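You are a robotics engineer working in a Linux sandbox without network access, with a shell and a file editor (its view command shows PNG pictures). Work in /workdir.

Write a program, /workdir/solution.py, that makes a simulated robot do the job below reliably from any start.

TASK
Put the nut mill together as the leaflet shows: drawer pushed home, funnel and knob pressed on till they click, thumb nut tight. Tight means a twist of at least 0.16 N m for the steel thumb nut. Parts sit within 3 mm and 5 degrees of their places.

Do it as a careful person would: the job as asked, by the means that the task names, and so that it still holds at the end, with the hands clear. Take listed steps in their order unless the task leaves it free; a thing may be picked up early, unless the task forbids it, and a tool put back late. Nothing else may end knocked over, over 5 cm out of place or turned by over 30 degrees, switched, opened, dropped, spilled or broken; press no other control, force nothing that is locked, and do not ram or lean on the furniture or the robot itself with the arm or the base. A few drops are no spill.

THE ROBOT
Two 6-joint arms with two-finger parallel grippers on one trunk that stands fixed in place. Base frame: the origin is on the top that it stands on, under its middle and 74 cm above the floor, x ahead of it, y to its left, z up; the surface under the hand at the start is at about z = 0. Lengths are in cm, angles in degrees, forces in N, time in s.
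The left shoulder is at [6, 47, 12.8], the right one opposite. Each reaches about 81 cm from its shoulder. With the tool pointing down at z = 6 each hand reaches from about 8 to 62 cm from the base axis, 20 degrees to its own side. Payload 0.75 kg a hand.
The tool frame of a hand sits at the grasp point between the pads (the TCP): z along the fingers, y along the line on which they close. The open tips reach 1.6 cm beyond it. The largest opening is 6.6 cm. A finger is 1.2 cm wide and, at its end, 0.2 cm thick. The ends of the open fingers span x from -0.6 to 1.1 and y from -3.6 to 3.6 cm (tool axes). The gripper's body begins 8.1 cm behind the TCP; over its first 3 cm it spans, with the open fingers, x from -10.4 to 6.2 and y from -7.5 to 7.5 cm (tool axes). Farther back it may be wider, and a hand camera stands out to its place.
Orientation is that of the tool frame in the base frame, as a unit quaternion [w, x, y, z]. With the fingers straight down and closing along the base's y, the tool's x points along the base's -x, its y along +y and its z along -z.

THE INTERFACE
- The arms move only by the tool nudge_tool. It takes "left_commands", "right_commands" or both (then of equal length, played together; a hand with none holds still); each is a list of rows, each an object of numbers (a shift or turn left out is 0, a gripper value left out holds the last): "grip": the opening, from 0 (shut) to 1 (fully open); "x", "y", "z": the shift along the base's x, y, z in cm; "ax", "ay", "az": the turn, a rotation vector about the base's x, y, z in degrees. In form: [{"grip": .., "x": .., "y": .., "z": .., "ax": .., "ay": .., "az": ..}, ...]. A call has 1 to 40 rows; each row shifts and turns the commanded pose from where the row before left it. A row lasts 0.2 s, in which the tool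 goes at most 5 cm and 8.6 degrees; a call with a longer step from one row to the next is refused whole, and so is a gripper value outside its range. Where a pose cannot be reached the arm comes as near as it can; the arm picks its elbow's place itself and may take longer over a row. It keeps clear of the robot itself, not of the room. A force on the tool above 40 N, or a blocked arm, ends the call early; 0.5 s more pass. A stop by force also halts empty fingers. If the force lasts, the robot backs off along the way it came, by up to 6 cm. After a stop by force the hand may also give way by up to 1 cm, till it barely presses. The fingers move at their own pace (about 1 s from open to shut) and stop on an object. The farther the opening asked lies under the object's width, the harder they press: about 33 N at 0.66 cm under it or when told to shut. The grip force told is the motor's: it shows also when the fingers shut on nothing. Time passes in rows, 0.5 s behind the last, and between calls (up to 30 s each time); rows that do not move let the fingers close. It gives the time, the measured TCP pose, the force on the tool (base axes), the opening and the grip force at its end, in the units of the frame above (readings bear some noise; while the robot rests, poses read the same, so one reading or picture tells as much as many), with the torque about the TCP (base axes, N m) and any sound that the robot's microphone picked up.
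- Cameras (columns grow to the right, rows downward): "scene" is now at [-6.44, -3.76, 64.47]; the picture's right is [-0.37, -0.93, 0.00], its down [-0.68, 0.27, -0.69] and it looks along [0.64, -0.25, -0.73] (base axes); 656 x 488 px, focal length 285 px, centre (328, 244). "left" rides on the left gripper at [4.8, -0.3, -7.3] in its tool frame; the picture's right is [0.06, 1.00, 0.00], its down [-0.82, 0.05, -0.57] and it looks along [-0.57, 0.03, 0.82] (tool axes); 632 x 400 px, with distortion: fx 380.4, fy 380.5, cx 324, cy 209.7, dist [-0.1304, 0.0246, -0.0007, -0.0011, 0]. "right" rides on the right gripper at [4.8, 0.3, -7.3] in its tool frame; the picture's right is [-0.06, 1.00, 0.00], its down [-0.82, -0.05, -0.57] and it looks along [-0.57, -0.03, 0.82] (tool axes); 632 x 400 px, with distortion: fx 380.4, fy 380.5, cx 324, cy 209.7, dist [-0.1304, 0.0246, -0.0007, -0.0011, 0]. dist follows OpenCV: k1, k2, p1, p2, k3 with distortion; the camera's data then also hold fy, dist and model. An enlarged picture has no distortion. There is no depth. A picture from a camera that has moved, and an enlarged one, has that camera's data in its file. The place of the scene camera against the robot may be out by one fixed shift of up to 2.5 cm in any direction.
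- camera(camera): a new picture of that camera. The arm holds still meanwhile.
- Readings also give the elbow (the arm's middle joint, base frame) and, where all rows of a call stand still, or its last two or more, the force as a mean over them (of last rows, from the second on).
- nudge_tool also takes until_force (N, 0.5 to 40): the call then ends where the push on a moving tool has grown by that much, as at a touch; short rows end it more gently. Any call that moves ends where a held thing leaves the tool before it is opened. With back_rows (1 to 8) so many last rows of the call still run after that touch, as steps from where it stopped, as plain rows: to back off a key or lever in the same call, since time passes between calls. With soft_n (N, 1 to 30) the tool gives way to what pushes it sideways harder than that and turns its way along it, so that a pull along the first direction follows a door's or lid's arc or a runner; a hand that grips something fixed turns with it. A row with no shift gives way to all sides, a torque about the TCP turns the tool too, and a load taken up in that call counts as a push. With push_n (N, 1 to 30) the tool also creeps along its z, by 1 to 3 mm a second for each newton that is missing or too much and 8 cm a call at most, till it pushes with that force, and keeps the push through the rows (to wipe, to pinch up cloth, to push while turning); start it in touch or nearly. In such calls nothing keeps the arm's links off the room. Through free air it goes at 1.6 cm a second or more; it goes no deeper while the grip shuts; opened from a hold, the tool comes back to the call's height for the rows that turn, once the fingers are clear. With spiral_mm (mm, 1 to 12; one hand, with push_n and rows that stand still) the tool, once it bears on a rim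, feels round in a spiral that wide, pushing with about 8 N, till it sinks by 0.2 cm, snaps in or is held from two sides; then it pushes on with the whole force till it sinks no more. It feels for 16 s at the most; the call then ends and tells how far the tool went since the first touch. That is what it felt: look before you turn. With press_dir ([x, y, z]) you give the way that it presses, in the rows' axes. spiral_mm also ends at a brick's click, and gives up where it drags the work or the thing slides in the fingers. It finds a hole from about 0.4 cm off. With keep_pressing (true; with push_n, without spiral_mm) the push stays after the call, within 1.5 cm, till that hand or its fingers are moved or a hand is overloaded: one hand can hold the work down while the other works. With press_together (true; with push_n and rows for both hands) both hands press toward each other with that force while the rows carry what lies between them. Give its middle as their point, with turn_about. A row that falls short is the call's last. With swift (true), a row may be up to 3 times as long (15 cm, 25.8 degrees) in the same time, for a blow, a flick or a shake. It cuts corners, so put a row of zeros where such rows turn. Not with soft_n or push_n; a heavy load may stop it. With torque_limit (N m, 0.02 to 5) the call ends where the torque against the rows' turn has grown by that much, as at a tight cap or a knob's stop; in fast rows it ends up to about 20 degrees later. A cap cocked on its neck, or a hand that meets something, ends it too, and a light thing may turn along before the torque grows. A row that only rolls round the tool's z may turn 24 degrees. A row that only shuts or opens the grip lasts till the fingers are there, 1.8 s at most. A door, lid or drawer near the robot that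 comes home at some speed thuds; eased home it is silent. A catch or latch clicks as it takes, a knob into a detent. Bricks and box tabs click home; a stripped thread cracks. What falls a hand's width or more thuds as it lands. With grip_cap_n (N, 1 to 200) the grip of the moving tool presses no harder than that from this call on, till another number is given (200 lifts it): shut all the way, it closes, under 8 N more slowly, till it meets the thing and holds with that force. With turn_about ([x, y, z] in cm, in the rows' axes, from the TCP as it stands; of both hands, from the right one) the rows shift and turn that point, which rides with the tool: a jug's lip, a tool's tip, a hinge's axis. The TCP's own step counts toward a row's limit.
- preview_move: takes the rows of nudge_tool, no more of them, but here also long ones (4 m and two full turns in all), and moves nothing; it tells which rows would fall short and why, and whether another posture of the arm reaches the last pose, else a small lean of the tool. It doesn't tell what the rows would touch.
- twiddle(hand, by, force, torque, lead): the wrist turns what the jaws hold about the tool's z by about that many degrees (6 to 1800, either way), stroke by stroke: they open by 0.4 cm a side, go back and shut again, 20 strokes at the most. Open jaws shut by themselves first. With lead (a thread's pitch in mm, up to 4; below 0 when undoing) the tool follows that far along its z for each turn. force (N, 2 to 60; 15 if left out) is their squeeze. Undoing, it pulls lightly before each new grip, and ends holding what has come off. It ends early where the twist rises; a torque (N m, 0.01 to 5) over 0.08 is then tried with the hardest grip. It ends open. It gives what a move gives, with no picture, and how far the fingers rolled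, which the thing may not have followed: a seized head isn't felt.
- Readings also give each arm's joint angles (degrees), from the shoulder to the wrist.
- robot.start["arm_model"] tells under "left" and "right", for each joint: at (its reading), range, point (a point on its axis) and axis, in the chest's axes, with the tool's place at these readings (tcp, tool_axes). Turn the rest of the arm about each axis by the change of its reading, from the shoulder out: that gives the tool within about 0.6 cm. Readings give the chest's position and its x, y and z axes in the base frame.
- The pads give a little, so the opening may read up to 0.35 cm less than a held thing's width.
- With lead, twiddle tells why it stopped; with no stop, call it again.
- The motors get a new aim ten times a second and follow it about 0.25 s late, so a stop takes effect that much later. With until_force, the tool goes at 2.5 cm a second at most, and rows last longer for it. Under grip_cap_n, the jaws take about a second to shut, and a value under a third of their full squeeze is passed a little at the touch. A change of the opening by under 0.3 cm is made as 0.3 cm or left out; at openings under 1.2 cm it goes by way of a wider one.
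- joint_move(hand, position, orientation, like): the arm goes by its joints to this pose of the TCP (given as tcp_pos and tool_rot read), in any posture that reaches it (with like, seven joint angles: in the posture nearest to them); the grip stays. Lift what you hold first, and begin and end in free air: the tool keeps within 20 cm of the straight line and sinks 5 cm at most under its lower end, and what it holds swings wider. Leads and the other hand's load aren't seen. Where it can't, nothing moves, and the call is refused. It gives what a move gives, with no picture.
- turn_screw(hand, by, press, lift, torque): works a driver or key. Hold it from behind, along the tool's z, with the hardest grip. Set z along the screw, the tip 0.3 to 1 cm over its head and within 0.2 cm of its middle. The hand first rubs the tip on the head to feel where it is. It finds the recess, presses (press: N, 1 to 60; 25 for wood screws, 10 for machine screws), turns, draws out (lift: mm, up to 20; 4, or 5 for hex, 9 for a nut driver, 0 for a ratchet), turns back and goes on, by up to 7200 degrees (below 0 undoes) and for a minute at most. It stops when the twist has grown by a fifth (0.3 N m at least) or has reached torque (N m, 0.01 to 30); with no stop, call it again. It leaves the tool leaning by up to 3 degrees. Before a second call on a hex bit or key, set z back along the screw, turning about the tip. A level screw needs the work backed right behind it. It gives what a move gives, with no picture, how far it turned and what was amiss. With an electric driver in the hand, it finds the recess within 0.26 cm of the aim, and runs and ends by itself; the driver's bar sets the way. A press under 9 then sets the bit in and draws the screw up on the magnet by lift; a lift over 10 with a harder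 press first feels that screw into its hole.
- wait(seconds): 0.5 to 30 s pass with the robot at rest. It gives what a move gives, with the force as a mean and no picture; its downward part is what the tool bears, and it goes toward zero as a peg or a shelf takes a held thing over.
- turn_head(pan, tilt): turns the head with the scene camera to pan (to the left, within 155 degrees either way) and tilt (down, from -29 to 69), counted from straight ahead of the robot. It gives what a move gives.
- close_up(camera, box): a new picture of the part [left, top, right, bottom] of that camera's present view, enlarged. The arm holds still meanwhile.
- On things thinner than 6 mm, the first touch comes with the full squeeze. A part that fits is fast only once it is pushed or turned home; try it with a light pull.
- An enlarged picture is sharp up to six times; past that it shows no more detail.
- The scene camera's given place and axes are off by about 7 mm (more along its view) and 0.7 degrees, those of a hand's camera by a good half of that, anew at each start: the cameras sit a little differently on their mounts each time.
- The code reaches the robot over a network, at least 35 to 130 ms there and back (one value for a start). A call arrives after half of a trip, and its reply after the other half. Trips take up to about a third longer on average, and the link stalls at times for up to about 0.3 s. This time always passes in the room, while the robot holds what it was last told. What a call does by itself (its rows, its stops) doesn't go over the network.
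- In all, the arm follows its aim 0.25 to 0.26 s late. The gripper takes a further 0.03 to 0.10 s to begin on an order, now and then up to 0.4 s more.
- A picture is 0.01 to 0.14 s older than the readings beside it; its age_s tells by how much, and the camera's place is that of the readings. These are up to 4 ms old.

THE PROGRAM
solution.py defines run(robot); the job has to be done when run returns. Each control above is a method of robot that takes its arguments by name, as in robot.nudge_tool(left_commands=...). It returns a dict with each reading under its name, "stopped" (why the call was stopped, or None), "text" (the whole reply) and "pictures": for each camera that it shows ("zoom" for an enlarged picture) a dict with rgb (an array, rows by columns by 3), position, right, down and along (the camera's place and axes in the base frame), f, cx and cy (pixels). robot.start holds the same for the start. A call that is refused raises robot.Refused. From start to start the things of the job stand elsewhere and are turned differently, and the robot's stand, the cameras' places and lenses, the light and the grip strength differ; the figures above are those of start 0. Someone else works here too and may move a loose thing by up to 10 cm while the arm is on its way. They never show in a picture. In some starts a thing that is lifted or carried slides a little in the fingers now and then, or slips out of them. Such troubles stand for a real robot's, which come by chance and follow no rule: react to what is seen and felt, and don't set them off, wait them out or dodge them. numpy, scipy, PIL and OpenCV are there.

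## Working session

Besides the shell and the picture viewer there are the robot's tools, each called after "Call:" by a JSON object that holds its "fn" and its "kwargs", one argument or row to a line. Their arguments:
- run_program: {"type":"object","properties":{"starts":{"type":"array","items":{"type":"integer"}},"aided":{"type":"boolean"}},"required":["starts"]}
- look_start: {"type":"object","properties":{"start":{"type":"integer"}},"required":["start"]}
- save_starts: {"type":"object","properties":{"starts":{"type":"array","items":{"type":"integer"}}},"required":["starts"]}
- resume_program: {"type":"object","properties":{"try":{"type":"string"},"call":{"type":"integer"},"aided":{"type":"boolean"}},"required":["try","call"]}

Start 0 reads:
time: 0.0
left_tcp_pos: [34.31, 8.06, 23.37]
left_tool_rot: [-0.004, 0.003, 1.0, 0.007]
left_wrist_force: [0.5, -0.8, 0.8]
left_moment: [0.0, -0.01, -0.01]
left_gripper_width: 6.6
left_grip_force: 0.0
left_joint angles: [54.0, 27.7, 0.0, 49.3, 0.0, 104.0, 53.7]
left_elbow: [17.29, 31.4, 36.6]
right_tcp_pos: [36.27, -25.18, 23.49]
right_tool_rot: [-0.006, -0.002, 1.0, -0.004]
right_wrist_force: [0.0, -0.4, 0.1]
right_moment: [0.02, -0.01, 0.02]
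right_gripper_width: 6.6
right_grip_force: 0.1
right_joint angles: [35.8, 3.3, 0.0, 84.7, 0.0, 92.9, 35.6]
right_elbow: [12.19, -42.5, 42.39]
chest position: [0.0, -0.0, 12.82]
chest axes: [[1.0, 0.0, 0.0], [0.0, 1.0, 0.0], [0.0, 0.0, 1.0]]
head pan, tilt: [-21.5, 46.6]
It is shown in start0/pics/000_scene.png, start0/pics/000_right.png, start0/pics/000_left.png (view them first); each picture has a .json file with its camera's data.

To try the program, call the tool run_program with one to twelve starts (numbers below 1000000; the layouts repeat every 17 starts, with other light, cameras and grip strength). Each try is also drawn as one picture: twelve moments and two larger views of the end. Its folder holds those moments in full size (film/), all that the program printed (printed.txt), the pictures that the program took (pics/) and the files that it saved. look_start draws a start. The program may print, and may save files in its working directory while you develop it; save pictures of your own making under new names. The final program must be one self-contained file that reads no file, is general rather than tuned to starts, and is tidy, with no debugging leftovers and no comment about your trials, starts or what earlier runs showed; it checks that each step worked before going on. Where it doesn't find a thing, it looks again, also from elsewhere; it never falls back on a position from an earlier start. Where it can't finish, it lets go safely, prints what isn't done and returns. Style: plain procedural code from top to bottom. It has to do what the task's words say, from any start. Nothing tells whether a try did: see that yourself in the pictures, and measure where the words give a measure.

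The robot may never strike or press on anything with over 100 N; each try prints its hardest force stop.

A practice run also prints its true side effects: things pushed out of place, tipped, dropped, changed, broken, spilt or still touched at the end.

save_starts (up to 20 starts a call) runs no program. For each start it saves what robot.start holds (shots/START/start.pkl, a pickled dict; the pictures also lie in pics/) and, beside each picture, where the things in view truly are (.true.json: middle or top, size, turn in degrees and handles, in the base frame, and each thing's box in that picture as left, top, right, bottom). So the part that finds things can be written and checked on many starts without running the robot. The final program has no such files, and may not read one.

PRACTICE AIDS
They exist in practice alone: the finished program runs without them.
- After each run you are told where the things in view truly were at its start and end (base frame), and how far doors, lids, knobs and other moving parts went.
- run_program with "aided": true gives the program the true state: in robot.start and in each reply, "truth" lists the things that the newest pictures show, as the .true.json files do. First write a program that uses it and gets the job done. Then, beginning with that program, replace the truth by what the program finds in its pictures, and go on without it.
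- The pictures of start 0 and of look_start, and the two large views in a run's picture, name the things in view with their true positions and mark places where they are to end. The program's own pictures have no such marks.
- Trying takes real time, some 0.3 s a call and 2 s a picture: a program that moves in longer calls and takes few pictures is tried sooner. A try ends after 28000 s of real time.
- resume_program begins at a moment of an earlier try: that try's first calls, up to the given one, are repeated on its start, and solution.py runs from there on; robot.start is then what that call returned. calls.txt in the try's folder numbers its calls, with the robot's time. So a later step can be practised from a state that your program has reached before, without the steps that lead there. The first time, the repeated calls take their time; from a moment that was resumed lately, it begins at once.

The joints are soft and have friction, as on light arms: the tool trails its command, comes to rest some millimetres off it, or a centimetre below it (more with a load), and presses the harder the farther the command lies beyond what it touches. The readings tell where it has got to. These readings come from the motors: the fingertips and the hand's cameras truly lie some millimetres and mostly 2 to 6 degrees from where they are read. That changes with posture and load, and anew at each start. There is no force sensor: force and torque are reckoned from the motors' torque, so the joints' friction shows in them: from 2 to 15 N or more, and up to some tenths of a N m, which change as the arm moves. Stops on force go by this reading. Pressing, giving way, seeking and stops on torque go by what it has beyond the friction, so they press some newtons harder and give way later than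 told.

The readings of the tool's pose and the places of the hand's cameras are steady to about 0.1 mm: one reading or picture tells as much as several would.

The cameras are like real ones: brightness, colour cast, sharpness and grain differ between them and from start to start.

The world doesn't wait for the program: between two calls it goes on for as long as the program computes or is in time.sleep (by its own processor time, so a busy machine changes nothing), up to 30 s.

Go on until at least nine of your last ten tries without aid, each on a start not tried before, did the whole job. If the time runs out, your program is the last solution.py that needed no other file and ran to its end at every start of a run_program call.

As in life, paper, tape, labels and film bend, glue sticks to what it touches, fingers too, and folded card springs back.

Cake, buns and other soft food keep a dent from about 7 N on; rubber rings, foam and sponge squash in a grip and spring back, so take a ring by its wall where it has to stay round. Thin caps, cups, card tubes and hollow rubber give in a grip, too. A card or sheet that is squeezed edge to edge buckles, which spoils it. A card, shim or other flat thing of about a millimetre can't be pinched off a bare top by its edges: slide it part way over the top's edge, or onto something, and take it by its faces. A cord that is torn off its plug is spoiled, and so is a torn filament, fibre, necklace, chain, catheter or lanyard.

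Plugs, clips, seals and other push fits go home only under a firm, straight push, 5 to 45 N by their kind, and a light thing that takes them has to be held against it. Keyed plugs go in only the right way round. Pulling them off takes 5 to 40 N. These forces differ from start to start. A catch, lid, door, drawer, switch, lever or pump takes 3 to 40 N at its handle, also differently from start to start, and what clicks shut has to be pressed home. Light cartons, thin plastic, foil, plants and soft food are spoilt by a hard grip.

```bash
cd /workdir; ls -laR . | head -50; for f in start0/pics/*.json; do echo $f; cat $f; echo; done; nproc; python3 --version
```

```text
.:
total 16
drwxr-xr-x  4 agent agent 4096 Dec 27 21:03 .
drwxr-xr-x 22 root  root  4096 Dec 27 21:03 ..
drwxr-xr-x  2 agent agent 4096 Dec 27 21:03 pics
drwxr-xr-x  3 agent agent 4096 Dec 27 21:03 start0

./pics:
total 8
drwxr-xr-x 2 agent agent 4096 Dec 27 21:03 .
drwxr-xr-x 4 agent agent 4096 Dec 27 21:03 ..

./start0:
total 12
drwxr-xr-x 3 agent agent 4096 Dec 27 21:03 .
drwxr-xr-x 4 agent agent 4096 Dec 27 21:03 ..
drwxr-xr-x 2 agent agent 4096 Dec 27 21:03 pics

./start0/pics:
total 1168
drwxr-xr-x 2 agent agent   4096 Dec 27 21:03 .
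drwxr-xr-x 3 agent agent   4096 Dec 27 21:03 ..
-rw-r--r-- 1 agent agent    273 Jan  1  1970 000_left.json
-rw-r--r-- 1 agent agent 387318 Jan  1  1970 000_left.png
-rw-r--r-- 1 agent agent    278 Jan  1  1970 000_right.json
-rw-r--r-- 1 agent agent 295689 Jan  1  1970 000_right.png
-rw-r--r-- 1 agent agent    194 Jan  1  1970 000_scene.json
-rw-r--r-- 1 agent agent 487252 Jan  1  1970 000_scene.png
start0/pics/000_left.json
{"position": [29.49, 7.68, 30.64], "right": [-0.0554, 0.9984, 0.0148], "down": [0.8222, 0.0372, 0.568], "along": [0.5665, 0.0437, -0.8229], "f": 380.4, "cx": 324.0, "cy": 209.7, "fy": 380.5, "dist": [-0.1304, 0.0246, -0.0007, -0.0011, 0], "model": "radial", "age_s": 0.021}
start0/pics/000_right.json
{"position": [31.66, -24.86, 30.97], "right": [0.0556, 0.9984, -0.0097], "down": [0.8244, -0.0404, 0.5644], "along": [0.5632, -0.0394, -0.8254], "f": 380.4, "cx": 324.0, "cy": 209.7, "fy": 380.5, "dist": [-0.1304, 0.0246, -0.0007, -0.0011, 0], "model": "radial", "age_s": 0.032}
start0/pics/000_scene.json
{"position": [-6.44, -3.76, 64.47], "right": [-0.366, -0.9306, 0.0], "down": [-0.6762, 0.2659, -0.687], "along": [0.6393, -0.2514, -0.7267], "f": 284.9, "cx": 328.0, "cy": 244.0, "age_s": 0.016}
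2
Python 3.13.15
```

View /workdir/start0/pics/000_scene.png

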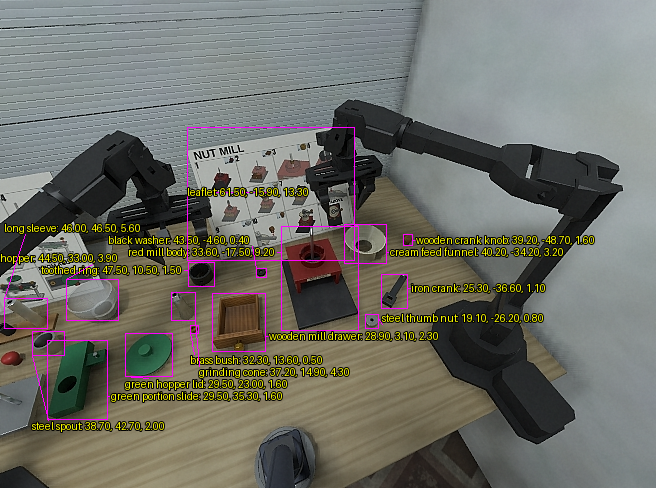

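View /workdir/start0/pics/000_right.png

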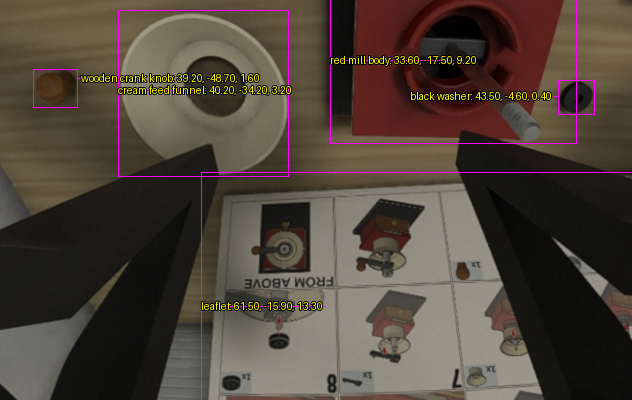

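View /workdir/start0/pics/000_left.png

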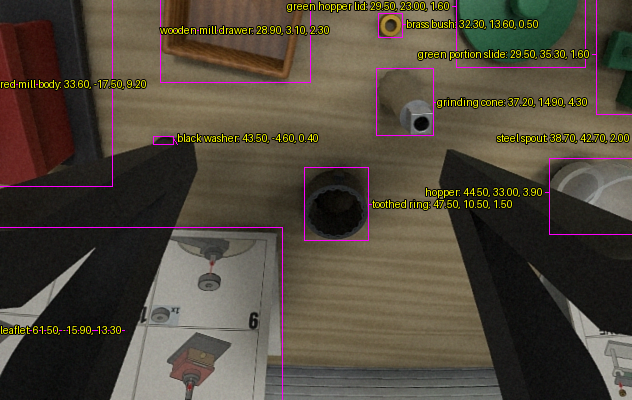

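Call:
{"fn": "save_starts", "kwargs": {
  "starts": [0,1,2,3,4,5,6,7,8,9,10,11,12,13,14,15,16]
}}

```text
shots/0: start.pkl, pics/000_scene.true.json, pics/000_right.true.json, pics/000_left.true.json
shots/1: start.pkl, pics/000_scene.true.json, pics/000_right.true.json, pics/000_left.true.json
shots/2: start.pkl, pics/000_scene.true.json, pics/000_right.true.json, pics/000_left.true.json
shots/3: start.pkl, pics/000_scene.true.json, pics/000_right.true.json, pics/000_left.true.json
shots/4: start.pkl, pics/000_scene.true.json, pics/000_right.true.json, pics/000_left.true.json
shots/5: start.pkl, pics/000_scene.true.json, pics/000_right.true.json, pics/000_left.true.json
shots/6: start.pkl, pics/000_scene.true.json, pics/000_right.true.json, pics/000_left.true.json
shots/7: start.pkl, pics/000_scene.true.json, pics/000_right.true.json, pics/000_left.true.json
shots/8: start.pkl, pics/000_scene.true.json, pics/000_right.true.json, pics/000_left.true.json
shots/9: start.pkl, pics/000_scene.true.json, pics/000_right.true.json, pics/000_left.true.json
shots/10: start.pkl, pics/000_scene.true.json, pics/000_right.true.json, pics/000_left.true.json
shots/11: start.pkl, pics/000_scene.true.json, pics/000_right.true.json, pics/000_left.true.json
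shots/12: start.pkl, pics/000_scene.true.json, pics/000_right.true.json, pics/000_left.true.json
shots/13: start.pkl, pics/000_scene.true.json, pics/000_right.true.json, pics/000_left.true.json
shots/14: start.pkl, pics/000_scene.true.json, pics/000_right.true.json, pics/000_left.true.json
shots/15: start.pkl, pics/000_scene.true.json, pics/000_right.true.json, pics/000_left.true.json
shots/16: start.pkl, pics/000_scene.true.json, pics/000_right.true.json, pics/000_left.true.json
```

```bash
cd /workdir; ls -R shots/0; cat shots/0/pics/000_scene.true.json; echo; python3 -c "
import pickle
d=pickle.load(open('shots/0/start.pkl','rb'))
for k,v in d.items():
    if k=='pictures':
        for c,p in v.items(): print(c,{a:(b if a!='rgb' else b.shape) for a,b in p.items()})
    else: print(k,':',v)
"; pip list 2>/dev/null
```

```text
shots/0:
pics
start.pkl

shots/0/pics:
000_left.json
000_left.png
000_left.true.json
000_right.json
000_right.png
000_right.true.json
000_scene.json
000_scene.png
000_scene.true.json
{"time_s": 0.0, "things": [{"name": "red mill body", "centre": [33.6, -17.5, 9.2], "size": [15.0, 21.8, 18.5], "yaw": -94.0, "tilt": 0, "foot_top_z": [0.0, 18.5], "box": [281, 226, 358, 330]}, {"name": "wooden mill drawer", "centre": [28.9, 3.1, 2.3], "size": [10.8, 12.9, 4.5], "yaw": -100.0, "tilt": 0, "foot_top_z": [0.0, 4.5], "box": [212, 293, 265, 351]}, {"name": "toothed ring", "centre": [47.5, 10.5, 1.5], "size": [6.5, 5.5, 3.0], "yaw": -2.0, "tilt": 0, "foot_top_z": [0.0, 3.0], "box": [188, 262, 214, 286]}, {"name": "brass bush", "centre": [32.3, 13.6, 0.5], "size": [1.6, 1.6, 1.0], "yaw": -131.0, "tilt": 0, "foot_top_z": [0.0, 1.0], "box": [190, 325, 198, 333]}, {"name": "grinding cone", "centre": [37.2, 14.9, 4.3], "size": [3.3, 3.1, 8.6], "yaw": -84.0, "tilt":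 0, "foot_top_z": [0.0, 8.7], "box": [171, 292, 195, 320]}, {"name": "iron crank", "centre": [25.3, -36.6, 1.1], "size": [11.1, 3.0, 2.2], "yaw": -56.0, "tilt": 0, "foot_top_z": [0.0, 2.2], "box": [381, 274, 407, 308]}, {"name": "black washer", "centre": [43.5, -4.6, 0.4], "size": [2.6, 2.6, 0.8], "yaw": -29.0, "tilt": 0, "foot_top_z": [0.0, 0.8], "box": [256, 268, 266, 277]}, {"name": "cream feed funnel", "centre": [40.2, -34.2, 3.2], "size": [11.6, 11.3, 6.4], "yaw": 100.0, "tilt": 0, "foot_top_z": [0.0, 6.4], "box": [344, 224, 386, 263]}, {"name": "wooden crank knob", "centre": [39.2, -48.7, 1.6], "size": [2.7, 2.7, 3.2], "yaw": 163.0, "tilt": 0, "foot_top_z": [0.0, 3.2], "box": [403, 234, 412, 245]}, {"name": "steel thumb nut", "centre": [19.1, -26.2, 0.8], "size": [3.0, 3.0, 1.6], "yaw": -89.0, "tilt": 0, "foot_top_z": [0.0, 1.6], "box": [365, 314, 378, 328]}, {"name": "green hopper lid", "centre": [29.5, 23.0, 1.6], "size": [9.4, 9.4, 3.2], "yaw": 90.0, "tilt": 0, "foot_top_z": [0.0, 3.2], "box": [125, 333, 172, 376]}, {"name": "leaflet", "centre": [61.5, -15.9, 13.3], "size": [42.0, 19.3, 26.5], "yaw": -89.0, "tilt": 0, "foot_top_z": [0.0, 26.5], "box": [187, 127, 354, 260]}, {"name": "hopper", "centre": [44.5, 33.0, 3.9], "size": [9.0, 8.8, 7.8], "yaw": 90.0, "tilt": 0, "foot_top_z": [0.0, 7.8], "box": [66, 279, 118, 320]}, {"name": "green portion slide", "centre": [29.5, 35.3, 1.6], "size": [13.9, 7.8, 3.2], "yaw": 0.0, "tilt": 0, "foot_top_z": [0.0, 3.2], "box": [47, 340, 107, 419]}, {"name": "steel spout", "centre": [38.7, 42.7, 2.0], "size": [4.1, 4.1, 4.0], "yaw": 90.0, "tilt": 0, "foot_top_z": [0.0, 4.0], "box": [32, 331, 64, 355]}, {"name": "long sleeve", "centre": [46.0, 46.5, 5.6], "size": [2.0, 2.0, 9.5], "yaw": 90.0, "tilt": 0, "foot_top_z": [0.8, 10.3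], "box": [4, 298, 47, 328]}]}
stopped : None
text : time: 0.0
left_tcp_pos: [34.31, 8.06, 23.37]
left_tool_rot: [-0.004, 0.003, 1.0, 0.007]
left_wrist_force: [0.5, -0.8, 0.8]
left_moment: [0.0, -0.01, -0.01]
left_gripper_width: 6.6
left_grip_force: 0.0
left_joint angles: [54.0, 27.7, 0.0, 49.3, 0.0, 104.0, 53.7]
left_elbow: [17.29, 31.4, 36.6]
right_tcp_pos: [36.27, -25.18, 23.49]
right_tool_rot: [-0.006, -0.002, 1.0, -0.004]
right_wrist_force: [0.0, -0.4, 0.1]
right_moment: [0.02, -0.01, 0.02]
right_gripper_width: 6.6
right_grip_force: 0.1
right_joint angles: [35.8, 3.3, 0.0, 84.7, 0.0, 92.9, 35.6]
right_elbow: [12.19, -42.5, 42.39]
chest position: [0.0, -0.0, 12.82]
chest axes: [[1.0, 0.0, 0.0], [0.0, 1.0, 0.0], [0.0, 0.0, 1.0]]
head pan, tilt: [-21.5, 46.6]
time : 0.0
left_tcp_pos : [34.31, 8.06, 23.37]
left_tool_rot : [-0.004, 0.003, 1.0, 0.007]
left_wrist_force : [0.5, -0.8, 0.8]
left_moment : [0.0, -0.01, -0.01]
left_gripper_width : 6.6
left_grip_force : 0.0
left_joint angles : [54.0, 27.7, 0.0, 49.3, 0.0, 104.0, 53.7]
left_elbow : [17.29, 31.4, 36.6]
right_tcp_pos : [36.27, -25.18, 23.49]
right_tool_rot : [-0.006, -0.002, 1.0, -0.004]
right_wrist_force : [0.0, -0.4, 0.1]
right_moment : [0.02, -0.01, 0.02]
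right_gripper_width : 6.6
right_grip_force : 0.1
right_joint angles : [35.8, 3.3, 0.0, 84.7, 0.0, 92.9, 35.6]
right_elbow : [12.19, -42.5, 42.39]
chest position : [0.0, -0.0, 12.82]
chest axes : [[1.0, 0.0, 0.0], [0.0, 1.0, 0.0], [0.0, 0.0, 1.0]]
head pan, tilt : [-21.5, 46.6]
scene {'position': array([-6.44, -3.76, 64.47]), 'right': array([-0.366 , -0.9306,  0.    ]), 'down': array([-0.6762,  0.2659, -0.687 ]), 'along': array([ 0.6393, -0.2514, -0.7267]), 'f': 284.9, 'cx': 328.0, 'cy': 244.0, 'age_s': 0.016, 'rgb': (488, 656, 3)}
right {'position': array([ 31.66, -24.86,  30.97]), 'right': array([ 0.0556,  0.9984, -0.0097]), 'down': array([ 0.8244, -0.0404,  0.5644]), 'along': array([ 0.5632, -0.0394, -0.8254]), 'f': 380.4, 'cx': 324.0, 'cy': 209.7, 'fy': 380.5, 'dist': array([-0.1304,  0.0246, -0.0007, -0.0011,  0.    ]), 'model': 'radial', 'age_s': 0.032, 'rgb': (400, 632, 3)}
left {'position': array([29.49,  7.68, 30.64]), 'right': array([-0.0554,  0.9984,  0.0148]), 'down': array([0.8222, 0.0372, 0.568 ]), 'along': array([ 0.5665,  0.0437, -0.8229]), 'f': 380.4, 'cx': 324.0, 'cy': 209.7, 'fy': 380.5, 'dist': array([-0.1304,  0.0246, -0.0007, -0.0011,  0.    ]), 'model': 'radial', 'age_s': 0.021, 'rgb': (400, 632, 3)}
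arm_model : {'left': {'at': [54.02, 27.75, 0.0, 49.25, -0.04, 104.0, 53.67], 'range': [[-175.0, 175.0], [-104.0, 70.0], [0.0, 0.0], [2.0, 178.0], [-175.0, 175.0], [-105.0, 126.0], [-175.0, 175.0]], 'point': [[6.0, 47.0, -4.8], [6.0, 47.0, 0.0], [6.0, 47.0, 0.0], [17.3, 31.43, 23.78], [28.75, 15.66, 28.28], [34.48, 7.78, 30.53], [34.38, 7.93, 20.06]], 'axis': [[0.0, 0.0, -1.0], [0.8092, 0.5875, 0.0], [0.0, 0.0, 0.0], [0.8092, 0.5875, 0.0], [-0.5725, 0.7885, -0.2249], [0.8091, 0.5877, 0.0007], [0.0097, -0.0145, 0.9998]], 'slides': [False, False, False, False, False, False, False], 'tcp': [34.29, 8.07, 10.56], 'tool_axes': [[-0.9999, 0.005, 0.009], [0.0051, 0.9999, 0.0145], [-0.0089, 0.0145, -0.9999]]}, 'right': {'at': [35.8, 3.29, 0.0, 84.71, 0.05, 92.94, 35.57], 'range': [[-175.0, 175.0], [-104.0, 70.0], [0.0, 0.0], [2.0, 178.0], [-175.0, 175.0], [-105.0, 126.0], [-175.0, 175.0]], 'point': [[6.0, -47.0, -4.8], [6.0, -47.0, 0.0], [6.0, -47.0, 0.0], [12.22, -42.52, 29.61], [28.43, -30.82, 30.31], [36.53, -24.98, 30.66], [36.39, -25.07, 20.19]], 'axis': [[0.0, 0.0, 1.0], [-0.585, 0.8111, 0.0], [0.0, 0.0, 0.0], [-0.585, 0.8111, 0.0], [0.8106, 0.5846, 0.0349], [-0.585, 0.811, 0.0008], [-0.0138, -0.0089, -0.9999]], 'slides': [False, False, False, False, False, False, False], 'tcp': [36.27, -25.16, 10.69], 'tool_axes': [[-0.9999, -0.0033, 0.013], [-0.0034, 1.0, -0.0089], [-0.013, -0.0089, -0.9999]]}}
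```

```bash
cd /workdir; python3 -c "
import json,glob
for s in range(17):
    seen={}
    for c in ['scene','left','right']:
        for t in json.load(open(f'shots/{s}/pics/000_{c}.true.json'))['things']:
            seen[t['name']]=t
    print('---',s)
    for n,t in seen.items(): print('  ',n,t['centre'],t['size'],t['yaw'],t['tilt'],{k:v for k,v in t.items() if k not in ('name','centre','size','yaw','tilt','foot_top_z','box')})
"
python3 -c "
from PIL import Image
for k in range(3):
    W=Image.new('RGB',(656*3,488*2))
    for i in range(6):
        s=k*6+i
        if s<17: W.paste(Image.open(f'/workdir/shots/{s}/pics/000_scene.png'),((i%3)*656,(i//3)*488))
    W.save(f'/workdir/pics/scenes{k}.png')
"
```

```text
--- 0
   red mill body [33.6, -17.5, 9.2] [15.0, 21.8, 18.5] -94.0 0 {}
   wooden mill drawer [28.9, 3.1, 2.3] [10.8, 12.9, 4.5] -100.0 0 {}
   toothed ring [47.5, 10.5, 1.5] [6.5, 5.5, 3.0] -2.0 0 {}
   brass bush [32.3, 13.6, 0.5] [1.6, 1.6, 1.0] -131.0 0 {}
   grinding cone [37.2, 14.9, 4.3] [3.3, 3.1, 8.6] -84.0 0 {}
   iron crank [25.3, -36.6, 1.1] [11.1, 3.0, 2.2] -56.0 0 {}
   black washer [43.5, -4.6, 0.4] [2.6, 2.6, 0.8] -29.0 0 {}
   cream feed funnel [40.2, -34.2, 3.2] [11.6, 11.3, 6.4] 100.0 0 {}
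   wooden crank knob [39.2, -48.7, 1.6] [2.7, 2.7, 3.2] 163.0 0 {}
   steel thumb nut [19.1, -26.2, 0.8] [3.0, 3.0, 1.6] -89.0 0 {}
   green hopper lid [29.5, 23.0, 1.6] [9.4, 9.4, 3.2] 90.0 0 {}
   leaflet [61.5, -15.9, 13.3] [42.0, 19.3, 26.5] -89.0 0 {}
   hopper [44.5, 33.0, 3.9] [9.0, 8.8, 7.8] 90.0 0 {}
   green portion slide [29.5, 35.3, 1.6] [13.9, 7.8, 3.2] 0.0 0 {}
   steel spout [38.7, 42.7, 2.0] [4.1, 4.1, 4.0] 90.0 0 {}
   long sleeve [46.0, 46.5, 5.6] [2.0, 2.0, 9.5] 90.0 0 {}
--- 1
   red mill body [32.1, -17.0, 9.2] [15.0, 21.8, 18.5] -90.0 0 {}
   wooden mill drawer [18.5, 2.3, 2.3] [10.8, 12.9, 4.5] -122.0 0 {}
   toothed ring [49.3, 12.0, 1.5] [6.5, 5.5, 3.0] 171.0 0 {}
   brass bush [39.4, 0.1, 0.5] [1.6, 1.6, 1.0] 114.0 0 {}
   grinding cone [14.8, -10.9, 4.3] [3.3, 3.1, 8.6] 179.0 0 {}
   iron crank [46.9, -15.4, 1.1] [11.1, 3.0, 2.2] 89.0 0 {}
   black washer [4.2, -32.4, 0.4] [2.6, 2.6, 0.8] 139.0 0 {}
   cream feed funnel [36.5, -33.2, 3.2] [11.6, 11.3, 6.4] 90.0 0 {}
   wooden crank knob [33.3, -48.2, 1.6] [2.7, 2.7, 3.2] -88.0 0 {}
   steel thumb nut [11.8, -16.8, 0.8] [3.0, 3.0, 1.6] 129.0 0 {}
   long sleeve [46.0, 64.5, 5.6] [2.0, 2.0, 9.5] 90.0 0 {}
   steel spout [38.7, 42.7, 2.0] [4.1, 4.1, 4.0] 90.0 0 {}
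   hopper [44.5, 33.0, 3.9] [9.0, 8.8, 7.8] 90.0 0 {}
   peg board [46.0, 55.5, 1.5] [23.0, 4.4, 3.0] -90.0 0 {}
   green portion slide [29.5, 35.3, 1.6] [13.9, 7.8, 3.2] 0.0 0 {}
--- 2
   red mill body [32.1, -16.2, 9.2] [15.0, 21.8, 18.5] -93.0 0 {}
   wooden mill drawer [15.1, 4.4, 2.3] [10.8, 12.9, 4.5] 177.0 0 {}
   toothed ring [38.3, 11.2, 1.5] [6.5, 5.5, 3.0] 21.0 0 {}
   brass bush [46.4, -11.1, 0.5] [1.6, 1.6, 1.0] 135.0 0 {}
   grinding cone [46.0, 16.8, 4.3] [3.3, 3.1, 8.6] 15.0 0 {}
   iron crank [21.3, -34.1, 1.1] [11.1, 3.0, 2.2] 97.0 0 {}
   black washer [35.8, -0.2, 0.4] [2.6, 2.6, 0.8] -89.0 0 {}
   cream feed funnel [42.8, -37.7, 3.2] [11.6, 11.3, 6.4] -164.0 0 {}
   wooden crank knob [11.5, -15.2, 1.6] [2.7, 2.7, 3.2] 119.0 0 {}
   steel thumb nut [33.7, -49.4, 0.8] [3.0, 3.0, 1.6] -30.0 0 {}
   green hopper lid [29.5, 23.0, 1.6] [9.4, 9.4, 3.2] 90.0 0 {}
   hopper [44.5, 33.0, 3.9] [9.0, 8.8, 7.8] 90.0 0 {}
   leaflet [61.4, -20.8, 13.3] [42.0, 19.3, 26.5] -90.0 0 {}
   green portion slide [29.5, 35.3, 1.6] [13.9, 7.8, 3.2] 0.0 0 {}
   steel spout [38.7, 42.7, 2.0] [4.1, 4.1, 4.0] 90.0 0 {}
   long sleeve [46.0, 46.5, 5.6] [2.0, 2.0, 9.5] 90.0 0 {}
--- 3
   red mill body [31.7, -15.1, 9.2] [15.0, 21.8, 18.5] -78.0 0 {}
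   wooden mill drawer [21.6, 5.3, 2.3] [10.8, 12.9, 4.5] 49.0 0 {}
   toothed ring [36.8, 1.3, 1.5] [6.5, 5.5, 3.0] -167.0 0 {}
   brass bush [40.7, 8.7, 0.5] [1.6, 1.6, 1.0] -11.0 0 {}
   grinding cone [35.5, 11.0, 4.3] [3.3, 3.1, 8.6] 12.0 0 {}
   iron crank [22.4, -32.4, 1.1] [11.1, 3.0, 2.2] 95.0 0 {}
   black washer [14.4, -35.4, 0.4] [2.6, 2.6, 0.8] -5.0 0 {}
   cream feed funnel [37.5, -37.4, 3.2] [11.6, 11.3, 6.4] -7.0 0 {}
   wooden crank knob [24.2, -41.9, 1.6] [2.7, 2.7, 3.2] 138.0 0 {}
   steel thumb nut [12.5, -22.4, 0.8] [3.0, 3.0, 1.6] -167.0 0 {}
   long sleeve [46.0, 64.5, 5.6] [2.0, 2.0, 9.5] 90.0 0 {}
   steel spout [38.7, 42.7, 2.0] [4.1, 4.1, 4.0] 90.0 0 {}
   hopper [44.5, 33.0, 3.9] [9.0, 8.8, 7.8] 90.0 0 {}
   peg board [46.0, 55.5, 1.5] [23.0, 4.4, 3.0] -90.0 0 {}
   green portion slide [29.5, 35.3, 1.6] [13.9, 7.8, 3.2] 0.0 0 {}
--- 4
   red mill body [33.5, -16.0, 9.2] [15.0, 21.8, 18.5] -88.0 0 {}
   wooden mill drawer [29.6, -0.5, 2.3] [10.8, 12.9, 4.5] -90.0 0 {}
   toothed ring [44.5, -0.1, 1.5] [6.5, 5.5, 3.0] 130.0 0 {}
   brass bush [33.0, 8.3, 0.5] [1.6, 1.6, 1.0] -160.0 0 {}
   grinding cone [43.5, 13.2, 4.3] [3.3, 3.1, 8.6] -122.0 0 {}
   iron crank [37.4, -48.8, 1.1] [11.1, 3.0, 2.2] 1.0 0 {}
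   black washer [46.2, -29.2, 0.4] [2.6, 2.6, 0.8] 152.0 0 {}
   cream feed funnel [34.6, -37.3, 3.2] [11.6, 11.3, 6.4] 106.0 0 {}
   wooden crank knob [13.3, -32.3, 1.6] [2.7, 2.7, 3.2] -89.0 0 {}
   steel thumb nut [18.2, -27.5, 0.8] [3.0, 3.0, 1.6] 20.0 0 {}
   green hopper lid [29.5, 23.0, 1.6] [9.4, 9.4, 3.2] 90.0 0 {}
   leaflet [61.2, -19.4, 13.3] [42.0, 19.3, 26.5] -90.0 0 {}
   hopper [44.5, 33.0, 3.9] [9.0, 8.8, 7.8] 90.0 0 {}
   green portion slide [29.5, 35.3, 1.6] [13.9, 7.8, 3.2] 0.0 0 {}
--- 5
   red mill body [30.8, -16.1, 9.2] [15.0, 21.8, 18.5] -88.0 0 {}
   wooden mill drawer [35.7, 0.6, 2.3] [10.8, 12.9, 4.5] -94.0 0 {}
   toothed ring [22.4, 12.0, 1.5] [6.5, 5.5, 3.0] 11.0 0 {}
   grinding cone [35.4, 11.2, 4.3] [3.3, 3.1, 8.6] 16.0 0 {}
   iron crank [34.3, -51.3, 1.1] [11.1, 3.0, 2.2] 162.0 0 {}
   black washer [9.6, -25.9, 0.4] [2.6, 2.6, 0.8] 43.0 0 {}
   cream feed funnel [38.9, -39.9, 3.2] [11.6, 11.3, 6.4] 99.0 0 {}
   wooden crank knob [25.6, -35.6, 1.6] [2.7, 2.7, 3.2] -14.0 0 {}
   steel thumb nut [24.9, -28.0, 0.8] [3.0, 3.0, 1.6] 144.0 0 {}
   long sleeve [46.0, 46.5, 5.6] [2.0, 2.0, 9.5] 90.0 0 {}
   steel spout [38.7, 42.7, 2.0] [4.1, 4.1, 4.0] 90.0 0 {}
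   filler base [27.5, 55.5, 8.7] [25.0, 10.0, 17.4] -90.0 0 {}
   green portion slide [29.5, 35.3, 1.6] [13.9, 7.8, 3.2] 0.0 0 {}
   hopper [44.5, 33.0, 3.9] [9.0, 8.8, 7.8] 90.0 0 {}
   peg board [46.0, 55.5, 1.5] [23.0, 4.4, 3.0] -90.0 0 {}
   green hopper lid [29.5, 23.0, 1.6] [9.4, 9.4, 3.2] 90.0 0 {}
--- 6
   red mill body [26.6, -17.6, 9.2] [15.0, 21.8, 18.5] -94.0 0 {}
   wooden mill drawer [20.2, -0.1, 2.3] [10.8, 12.9, 4.5] 87.0 0 {}
   toothed ring [37.7, -0.6, 1.5] [6.5, 5.5, 3.0] -41.0 0 {}
   grinding cone [30.2, 10.0, 4.3] [3.3, 3.1, 8.6] 104.0 0 {}
   iron crank [20.8, -39.1, 1.1] [11.1, 3.0, 2.2] 161.0 0 {}
   black washer [12.5, -31.0, 0.4] [2.6, 2.6, 0.8] -46.0 0 {}
   cream feed funnel [36.0, -38.5, 3.2] [11.6, 11.3, 6.4] 71.0 0 {}
   wooden crank knob [6.7, -21.9, 1.6] [2.7, 2.7, 3.2] 51.0 0 {}
   steel thumb nut [23.8, -32.1, 0.8] [3.0, 3.0, 1.6] -74.0 0 {}
   long sleeve [41.0, 64.5, 5.6] [2.0, 2.0, 9.5] 90.0 0 {}
   steel spout [33.7, 42.7, 2.0] [4.1, 4.1, 4.0] 90.0 0 {}
   hopper [39.5, 33.0, 3.9] [9.0, 8.8, 7.8] 90.0 0 {}
   peg board [41.0, 55.5, 1.5] [23.0, 4.4, 3.0] -90.0 0 {}
   leaflet [56.9, 55.5, 13.3] [42.0, 19.3, 26.5] -90.0 0 {}
   green portion slide [24.5, 35.3, 1.6] [13.9, 7.8, 3.2] 0.0 0 {}
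--- 7
   red mill body [28.8, -19.7, 9.2] [15.0, 21.8, 18.5] -97.0 0 {}
   wooden mill drawer [16.5, 6.7, 2.3] [10.8, 12.9, 4.5] -116.0 0 {}
   toothed ring [38.2, -5.1, 1.5] [6.5, 5.5, 3.0] -91.0 0 {}
   brass bush [40.7, 1.4, 0.5] [1.6, 1.6, 1.0] -5.0 0 {}
   grinding cone [42.6, 10.0, 4.3] [3.3, 3.1, 8.6] 33.0 0 {}
   iron crank [30.5, -50.0, 1.1] [11.1, 3.0, 2.2] -105.0 0 {}
   black washer [27.1, -35.0, 0.4] [2.6, 2.6, 0.8] 88.0 0 {}
   cream feed funnel [42.7, -41.1, 3.2] [11.6, 11.3, 6.4] -82.0 0 {}
   wooden crank knob [12.0, -31.4, 1.6] [2.7, 2.7, 3.2] 161.0 0 {}
   steel thumb nut [16.0, -7.6, 0.8] [3.0, 3.0, 1.6] -100.0 0 {}
   long sleeve [46.0, 64.5, 5.6] [2.0, 2.0, 9.5] 90.0 0 {}
   steel spout [38.7, 42.7, 2.0] [4.1, 4.1, 4.0] 90.0 0 {}
   hopper [44.5, 33.0, 3.9] [9.0, 8.8, 7.8] 90.0 0 {}
   peg board [46.0, 55.5, 1.5] [23.0, 4.4, 3.0] -90.0 0 {}
   green portion slide [29.5, 35.3, 1.6] [13.9, 7.8, 3.2] 0.0 0 {}
--- 8
   red mill body [28.8, -13.3, 9.2] [15.0, 21.8, 18.5] -87.0 0 {}
   wooden mill drawer [16.2, 4.5, 2.3] [10.8, 12.9, 4.5] 95.0 0 {}
   toothed ring [32.1, 1.0, 1.5] [6.5, 5.5, 3.0] 83.0 0 {}
   brass bush [16.4, 14.5, 0.5] [1.6, 1.6, 1.0] 53.0 0 {}
   grinding cone [30.2, 9.4, 4.3] [3.3, 3.1, 8.6] 39.0 0 {}
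   iron crank [27.1, -28.8, 1.1] [11.1, 3.0, 2.2] -90.0 0 {}
   black washer [25.2, -40.2, 0.4] [2.6, 2.6, 0.8] 157.0 0 {}
   cream feed funnel [38.5, -35.8, 3.2] [11.6, 11.3, 6.4] 111.0 0 {}
   wooden crank knob [9.7, -15.4, 1.6] [2.7, 2.7, 3.2] 137.0 0 {}
   steel thumb nut [8.1, -31.3, 0.8] [3.0, 3.0, 1.6] 116.0 0 {}
   long sleeve [41.0, 64.5, 5.6] [2.0, 2.0, 9.5] 90.0 0 {}
   steel spout [33.7, 42.7, 2.0] [4.1, 4.1, 4.0] 90.0 0 {}
   hopper [39.5, 33.0, 3.9] [9.0, 8.8, 7.8] 90.0 0 {}
   peg board [41.0, 55.5, 1.5] [23.0, 4.4, 3.0] -90.0 0 {}
   leaflet [56.9, 55.5, 13.3] [42.0, 19.3, 26.5] -90.0 0 {}
--- 9
   red mill body [34.4, -21.2, 9.2] [15.0, 21.8, 18.5] -99.0 0 {}
   wooden mill drawer [28.5, 0.4, 2.3] [10.8, 12.9, 4.5] 46.0 0 {}
   toothed ring [44.7, -5.1, 1.5] [6.5, 5.5, 3.0] -103.0 0 {}
   brass bush [15.6, -13.6, 0.5] [1.6, 1.6, 1.0] -22.0 0 {}
   grinding cone [41.1, 10.5, 4.3] [3.3, 3.1, 8.6] -83.0 0 {}
   iron crank [29.8, -37.3, 1.1] [11.1, 3.0, 2.2] -9.0 0 {}
   black washer [19.6, -12.5, 0.4] [2.6, 2.6, 0.8] -86.0 0 {}
   cream feed funnel [43.0, -39.7, 3.2] [11.6, 11.3, 6.4] 92.0 0 {}
   wooden crank knob [18.1, -32.8, 1.6] [2.7, 2.7, 3.2] -126.0 0 {}
   steel thumb nut [18.2, -26.6, 0.8] [3.0, 3.0, 1.6] -147.0 0 {}
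   green hopper lid [29.5, 18.0, 1.6] [9.4, 9.4, 3.2] 90.0 0 {}
   hopper [44.5, 28.0, 3.9] [9.0, 8.8, 7.8] 90.0 0 {}
   leaflet [61.6, -23.4, 13.3] [42.0, 19.3, 26.5] -89.0 0 {}
   green portion slide [29.5, 30.3, 1.6] [13.9, 7.8, 3.2] 0.0 0 {}
   steel spout [38.7, 37.7, 2.0] [4.1, 4.1, 4.0] 90.0 0 {}
--- 10
   red mill body [31.4, -18.1, 9.2] [15.0, 21.8, 18.5] -91.0 0 {}
   wooden mill drawer [21.8, 6.5, 2.3] [10.8, 12.9, 4.5] -27.0 0 {}
   toothed ring [42.6, 14.2, 1.5] [6.5, 5.5, 3.0] 177.0 0 {}
   grinding cone [37.3, -5.0, 4.3] [3.3, 3.1, 8.6] 0.0 0 {}
   iron crank [46.8, -47.4, 1.1] [11.1, 3.0, 2.2] -71.0 0 {}
   black washer [21.7, -50.0, 0.4] [2.6, 2.6, 0.8] 48.0 0 {}
   cream feed funnel [44.7, -33.3, 3.2] [11.6, 11.3, 6.4] 90.0 0 {}
   wooden crank knob [27.5, -43.2, 1.6] [2.7, 2.7, 3.2] 78.0 0 {}
   steel thumb nut [33.1, -34.7, 0.8] [3.0, 3.0, 1.6] -26.0 0 {}
   long sleeve [46.0, 64.5, 5.6] [2.0, 2.0, 9.5] 90.0 0 {}
   steel spout [38.7, 42.7, 2.0] [4.1, 4.1, 4.0] 90.0 0 {}
   hopper [44.5, 33.0, 3.9] [9.0, 8.8, 7.8] 90.0 0 {}
   peg board [46.0, 55.5, 1.5] [23.0, 4.4, 3.0] -90.0 0 {}
   leaflet [61.8, 55.5, 13.3] [42.0, 19.3, 26.5] -90.0 0 {}
   green portion slide [29.5, 35.3, 1.6] [13.9, 7.8, 3.2] 0.0 0 {}
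--- 11
   red mill body [31.3, -10.2, 9.2] [15.0, 21.8, 18.5] -77.0 0 {}
   wooden mill drawer [20.3, 9.6, 2.3] [10.8, 12.9, 4.5] -99.0 0 {}
   toothed ring [46.9, 9.3, 1.5] [6.5, 5.5, 3.0] -10.0 0 {}
   brass bush [47.0, -10.2, 0.5] [1.6, 1.6, 1.0] -85.0 0 {}
   grinding cone [39.4, 9.3, 4.3] [3.3, 3.1, 8.6] 45.0 0 {}
   iron crank [29.1, -31.7, 1.1] [11.1, 3.0, 2.2] 28.0 0 {}
   black washer [25.1, -40.5, 0.4] [2.6, 2.6, 0.8] -119.0 0 {}
   cream feed funnel [44.4, -31.0, 3.2] [11.6, 11.3, 6.4] 91.0 0 {}
   wooden crank knob [18.5, -29.9, 1.6] [2.7, 2.7, 3.2] -22.0 0 {}
   steel thumb nut [44.5, -42.3, 0.8] [3.0, 3.0, 1.6] -38.0 0 {}
   leaflet [61.9, -17.0, 13.3] [42.0, 19.3, 26.5] -90.0 0 {}
   green hopper lid [29.5, 23.0, 1.6] [9.4, 9.4, 3.2] 90.0 0 {}
   hopper [44.5, 33.0, 3.9] [9.0, 8.8, 7.8] 90.0 0 {}
   green portion slide [29.5, 35.3, 1.6] [13.9, 7.8, 3.2] 0.0 0 {}
--- 12
   red mill body [33.2, -18.0, 9.2] [15.0, 21.8, 18.5] -89.0 0 {}
   wooden mill drawer [21.2, 2.2, 2.3] [10.8, 12.9, 4.5] -173.0 0 {}
   toothed ring [43.7, -3.0, 1.5] [6.5, 5.5, 3.0] -95.0 0 {}
   brass bush [37.6, 11.1, 0.5] [1.6, 1.6, 1.0] 137.0 0 {}
   grinding cone [43.9, 18.0, 4.3] [3.3, 3.1, 8.6] 19.0 0 {}
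   iron crank [47.7, -46.6, 1.1] [11.1, 3.0, 2.2] -175.0 0 {}
   black washer [48.4, -12.9, 0.4] [2.6, 2.6, 0.8] -110.0 0 {}
   cream feed funnel [42.0, -35.8, 3.2] [11.6, 11.3, 6.4] 82.0 0 {}
   wooden crank knob [48.1, -22.0, 1.6] [2.7, 2.7, 3.2] -130.0 0 {}
   steel thumb nut [14.0, -35.0, 0.8] [3.0, 3.0, 1.6] 77.0 0 {}
   leaflet [61.9, -17.0, 13.3] [42.0, 19.3, 26.5] -90.0 0 {}
   green hopper lid [29.5, 23.0, 1.6] [9.4, 9.4, 3.2] 90.0 0 {}
   hopper [44.5, 33.0, 3.9] [9.0, 8.8, 7.8] 90.0 0 {}
   green portion slide [29.5, 35.3, 1.6] [13.9, 7.8, 3.2] 0.0 0 {}
--- 13
   red mill body [32.1, -17.0, 9.2] [15.0, 21.8, 18.5] -90.0 0 {}
   wooden mill drawer [31.1, -1.7, 2.3] [10.8, 12.9, 4.5] -84.0 0 {}
   toothed ring [44.0, -3.7, 1.5] [6.5, 5.5, 3.0] -84.0 0 {}
   brass bush [18.6, 3.1, 0.5] [1.6, 1.6, 1.0] -56.0 0 {}
   grinding cone [25.5, 9.2, 4.3] [3.3, 3.1, 8.6] -131.0 0 {}
   iron crank [26.0, -36.7, 1.1] [11.1, 3.0, 2.2] 138.0 0 {}
   black washer [13.3, -10.0, 0.4] [2.6, 2.6, 0.8] -127.0 0 {}
   cream feed funnel [42.1, -35.1, 3.2] [11.6, 11.3, 6.4] 2.0 0 {}
   wooden crank knob [7.0, -20.0, 1.6] [2.7, 2.7, 3.2] 151.0 0 {}
   steel thumb nut [47.3, -21.8, 0.8] [3.0, 3.0, 1.6] 125.0 0 {}
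   green hopper lid [29.5, 23.0, 1.6] [9.4, 9.4, 3.2] 90.0 0 {}
   leaflet [61.8, -18.7, 13.3] [42.0, 19.3, 26.5] -91.0 0 {}
   hopper [44.5, 33.0, 3.9] [9.0, 8.8, 7.8] 90.0 0 {}
   green portion slide [29.5, 35.3, 1.6] [13.9, 7.8, 3.2] 0.0 0 {}
--- 14
   red mill body [32.9, -17.8, 9.2] [15.0, 21.8, 18.5] -88.0 0 {}
   wooden mill drawer [18.2, 1.3, 2.3] [10.8, 12.9, 4.5] -115.0 0 {}
   toothed ring [45.5, 4.0, 1.5] [6.5, 5.5, 3.0] -32.0 0 {}
   brass bush [47.4, -11.9, 0.5] [1.6, 1.6, 1.0] 103.0 0 {}
   grinding cone [41.2, 12.0, 4.3] [3.3, 3.1, 8.6] -20.0 0 {}
   iron crank [11.9, -17.3, 1.1] [11.1, 3.0, 2.2] -76.0 0 {}
   black washer [47.9, -17.6, 0.4] [2.6, 2.6, 0.8] 35.0 0 {}
   cream feed funnel [38.6, -39.1, 3.2] [11.6, 11.3, 6.4] 100.0 0 {}
   wooden crank knob [23.5, -51.2, 1.6] [2.7, 2.7, 3.2] 80.0 0 {}
   steel thumb nut [27.9, -37.3, 0.8] [3.0, 3.0, 1.6] -135.0 0 {}
   green hopper lid [29.5, 23.0, 1.6] [9.4, 9.4, 3.2] 90.0 0 {}
   hopper [44.5, 33.0, 3.9] [9.0, 8.8, 7.8] 90.0 0 {}
   leaflet [61.9, -17.0, 13.3] [42.0, 19.3, 26.5] -90.0 0 {}
   green portion slide [29.5, 35.3, 1.6] [13.9, 7.8, 3.2] 0.0 0 {}
--- 15
   red mill body [29.7, -17.0, 9.2] [15.0, 21.8, 18.5] -90.0 0 {}
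   wooden mill drawer [25.1, 1.7, 2.3] [10.8, 12.9, 4.5] -118.0 0 {}
   toothed ring [45.7, -5.1, 1.5] [6.5, 5.5, 3.0] 92.0 0 {}
   brass bush [41.3, 19.7, 0.5] [1.6, 1.6, 1.0] -163.0 0 {}
   grinding cone [38.0, 11.8, 4.3] [3.3, 3.1, 8.6] 161.0 0 {}
   iron crank [28.7, -36.7, 1.1] [11.1, 3.0, 2.2] 79.0 0 {}
   black washer [46.4, -14.5, 0.4] [2.6, 2.6, 0.8] -157.0 0 {}
   cream feed funnel [43.8, -33.1, 3.2] [11.6, 11.3, 6.4] 94.0 0 {}
   wooden crank knob [11.5, -27.7, 1.6] [2.7, 2.7, 3.2] -52.0 0 {}
   steel thumb nut [37.1, -45.0, 0.8] [3.0, 3.0, 1.6] 131.0 0 {}
   long sleeve [46.0, 64.5, 5.6] [2.0, 2.0, 9.5] 90.0 0 {}
   steel spout [38.7, 42.7, 2.0] [4.1, 4.1, 4.0] 90.0 0 {}
   hopper [44.5, 33.0, 3.9] [9.0, 8.8, 7.8] 90.0 0 {}
   peg board [46.0, 55.5, 1.5] [23.0, 4.4, 3.0] -90.0 0 {}
   leaflet [61.8, 55.5, 13.3] [42.0, 19.3, 26.5] -90.0 0 {}
--- 16
   red mill body [31.6, -17.6, 9.2] [15.0, 21.8, 18.5] -87.0 0 {}
   wooden mill drawer [21.4, 6.3, 2.3] [10.8, 12.9, 4.5] 69.0 0 {}
   toothed ring [33.9, 5.2, 1.5] [6.5, 5.5, 3.0] -91.0 0 {}
   brass bush [41.6, 10.0, 0.5] [1.6, 1.6, 1.0] 83.0 0 {}
   grinding cone [43.7, -3.6, 4.3] [3.3, 3.1, 8.6] 22.0 0 {}
   iron crank [2.3, -28.6, 1.1] [11.1, 3.0, 2.2] 113.0 0 {}
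   black washer [21.0, -32.7, 0.4] [2.6, 2.6, 0.8] 153.0 0 {}
   cream feed funnel [40.0, -39.7, 3.2] [11.6, 11.3, 6.4] 159.0 0 {}
   wooden crank knob [24.7, -45.5, 1.6] [2.7, 2.7, 3.2] 141.0 0 {}
   steel thumb nut [47.1, -17.6, 0.8] [3.0, 3.0, 1.6] 4.0 0 {}
   long sleeve [46.0, 64.5, 5.6] [2.0, 2.0, 9.5] 90.0 0 {}
   steel spout [38.7, 42.7, 2.0] [4.1, 4.1, 4.0] 90.0 0 {}
   hopper [44.5, 33.0, 3.9] [9.0, 8.8, 7.8] 90.0 0 {}
   peg board [46.0, 55.5, 1.5] [23.0, 4.4, 3.0] -90.0 0 {}
   green portion slide [29.5, 35.3, 1.6] [13.9, 7.8, 3.2] 0.0 0 {}
```

View /workdir/pics/scenes0.png

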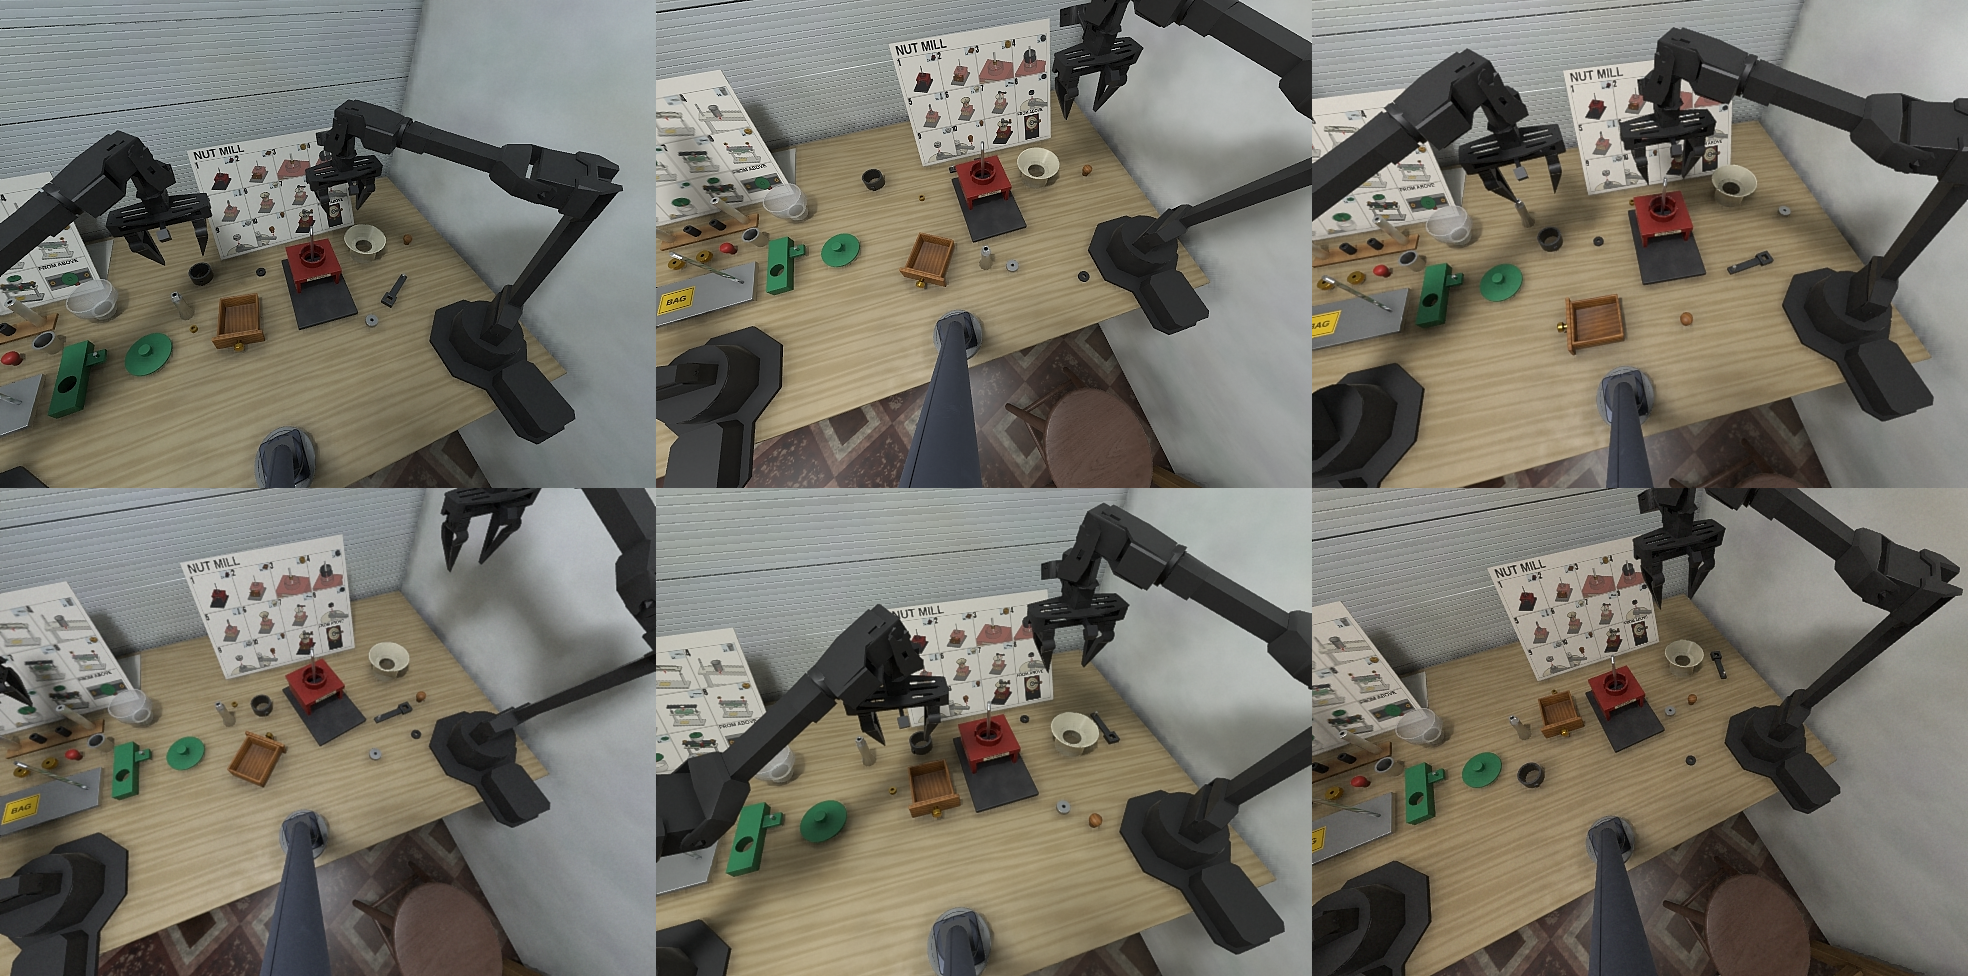

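```bash
cd /workdir; cat > solution.py <<'EOF'
import numpy as np
from PIL import Image
def run(robot):
    print(robot.start['text'])
    r = robot.turn_head(pan=-10, tilt=38)
    print(r['text'])
    print(r.keys())
    r = robot.camera(camera='scene')
    print(r['text'])
    p = r['pictures']['scene']
    def proj(X):
        d = np.array(X)-p['position']
        return np.array([p['cx']+p['f']*d@p['right']/(d@p['along']), p['cy']+p['f']*d@p['down']/(d@p['along'])])
    c = np.array([proj([x,y,z]) for x,z in ((52,0),(71,26.5)) for y in (-38,4)])
    l,t = c.min(0)-8; rr,b = c.max(0)+8
    print(l,t,rr,b)
    r = robot.close_up(camera='scene', box=[int(l),int(t),int(rr),int(b)])
    print(r['text'])
    w=(rr-l)/2; h=(b-t)/2
    for i in range(2):
        for j in range(2):
            r = robot.close_up(camera='scene', box=[int(l+j*w-5),int(t+i*h-5),int(l+(j+1)*w+5),int(t+(i+1)*h+5)])
            z=r['pictures']['zoom']
            print({a:(b if a!='rgb' else b.shape) for a,b in z.items()})
EOF
```

```text
(no output)
```

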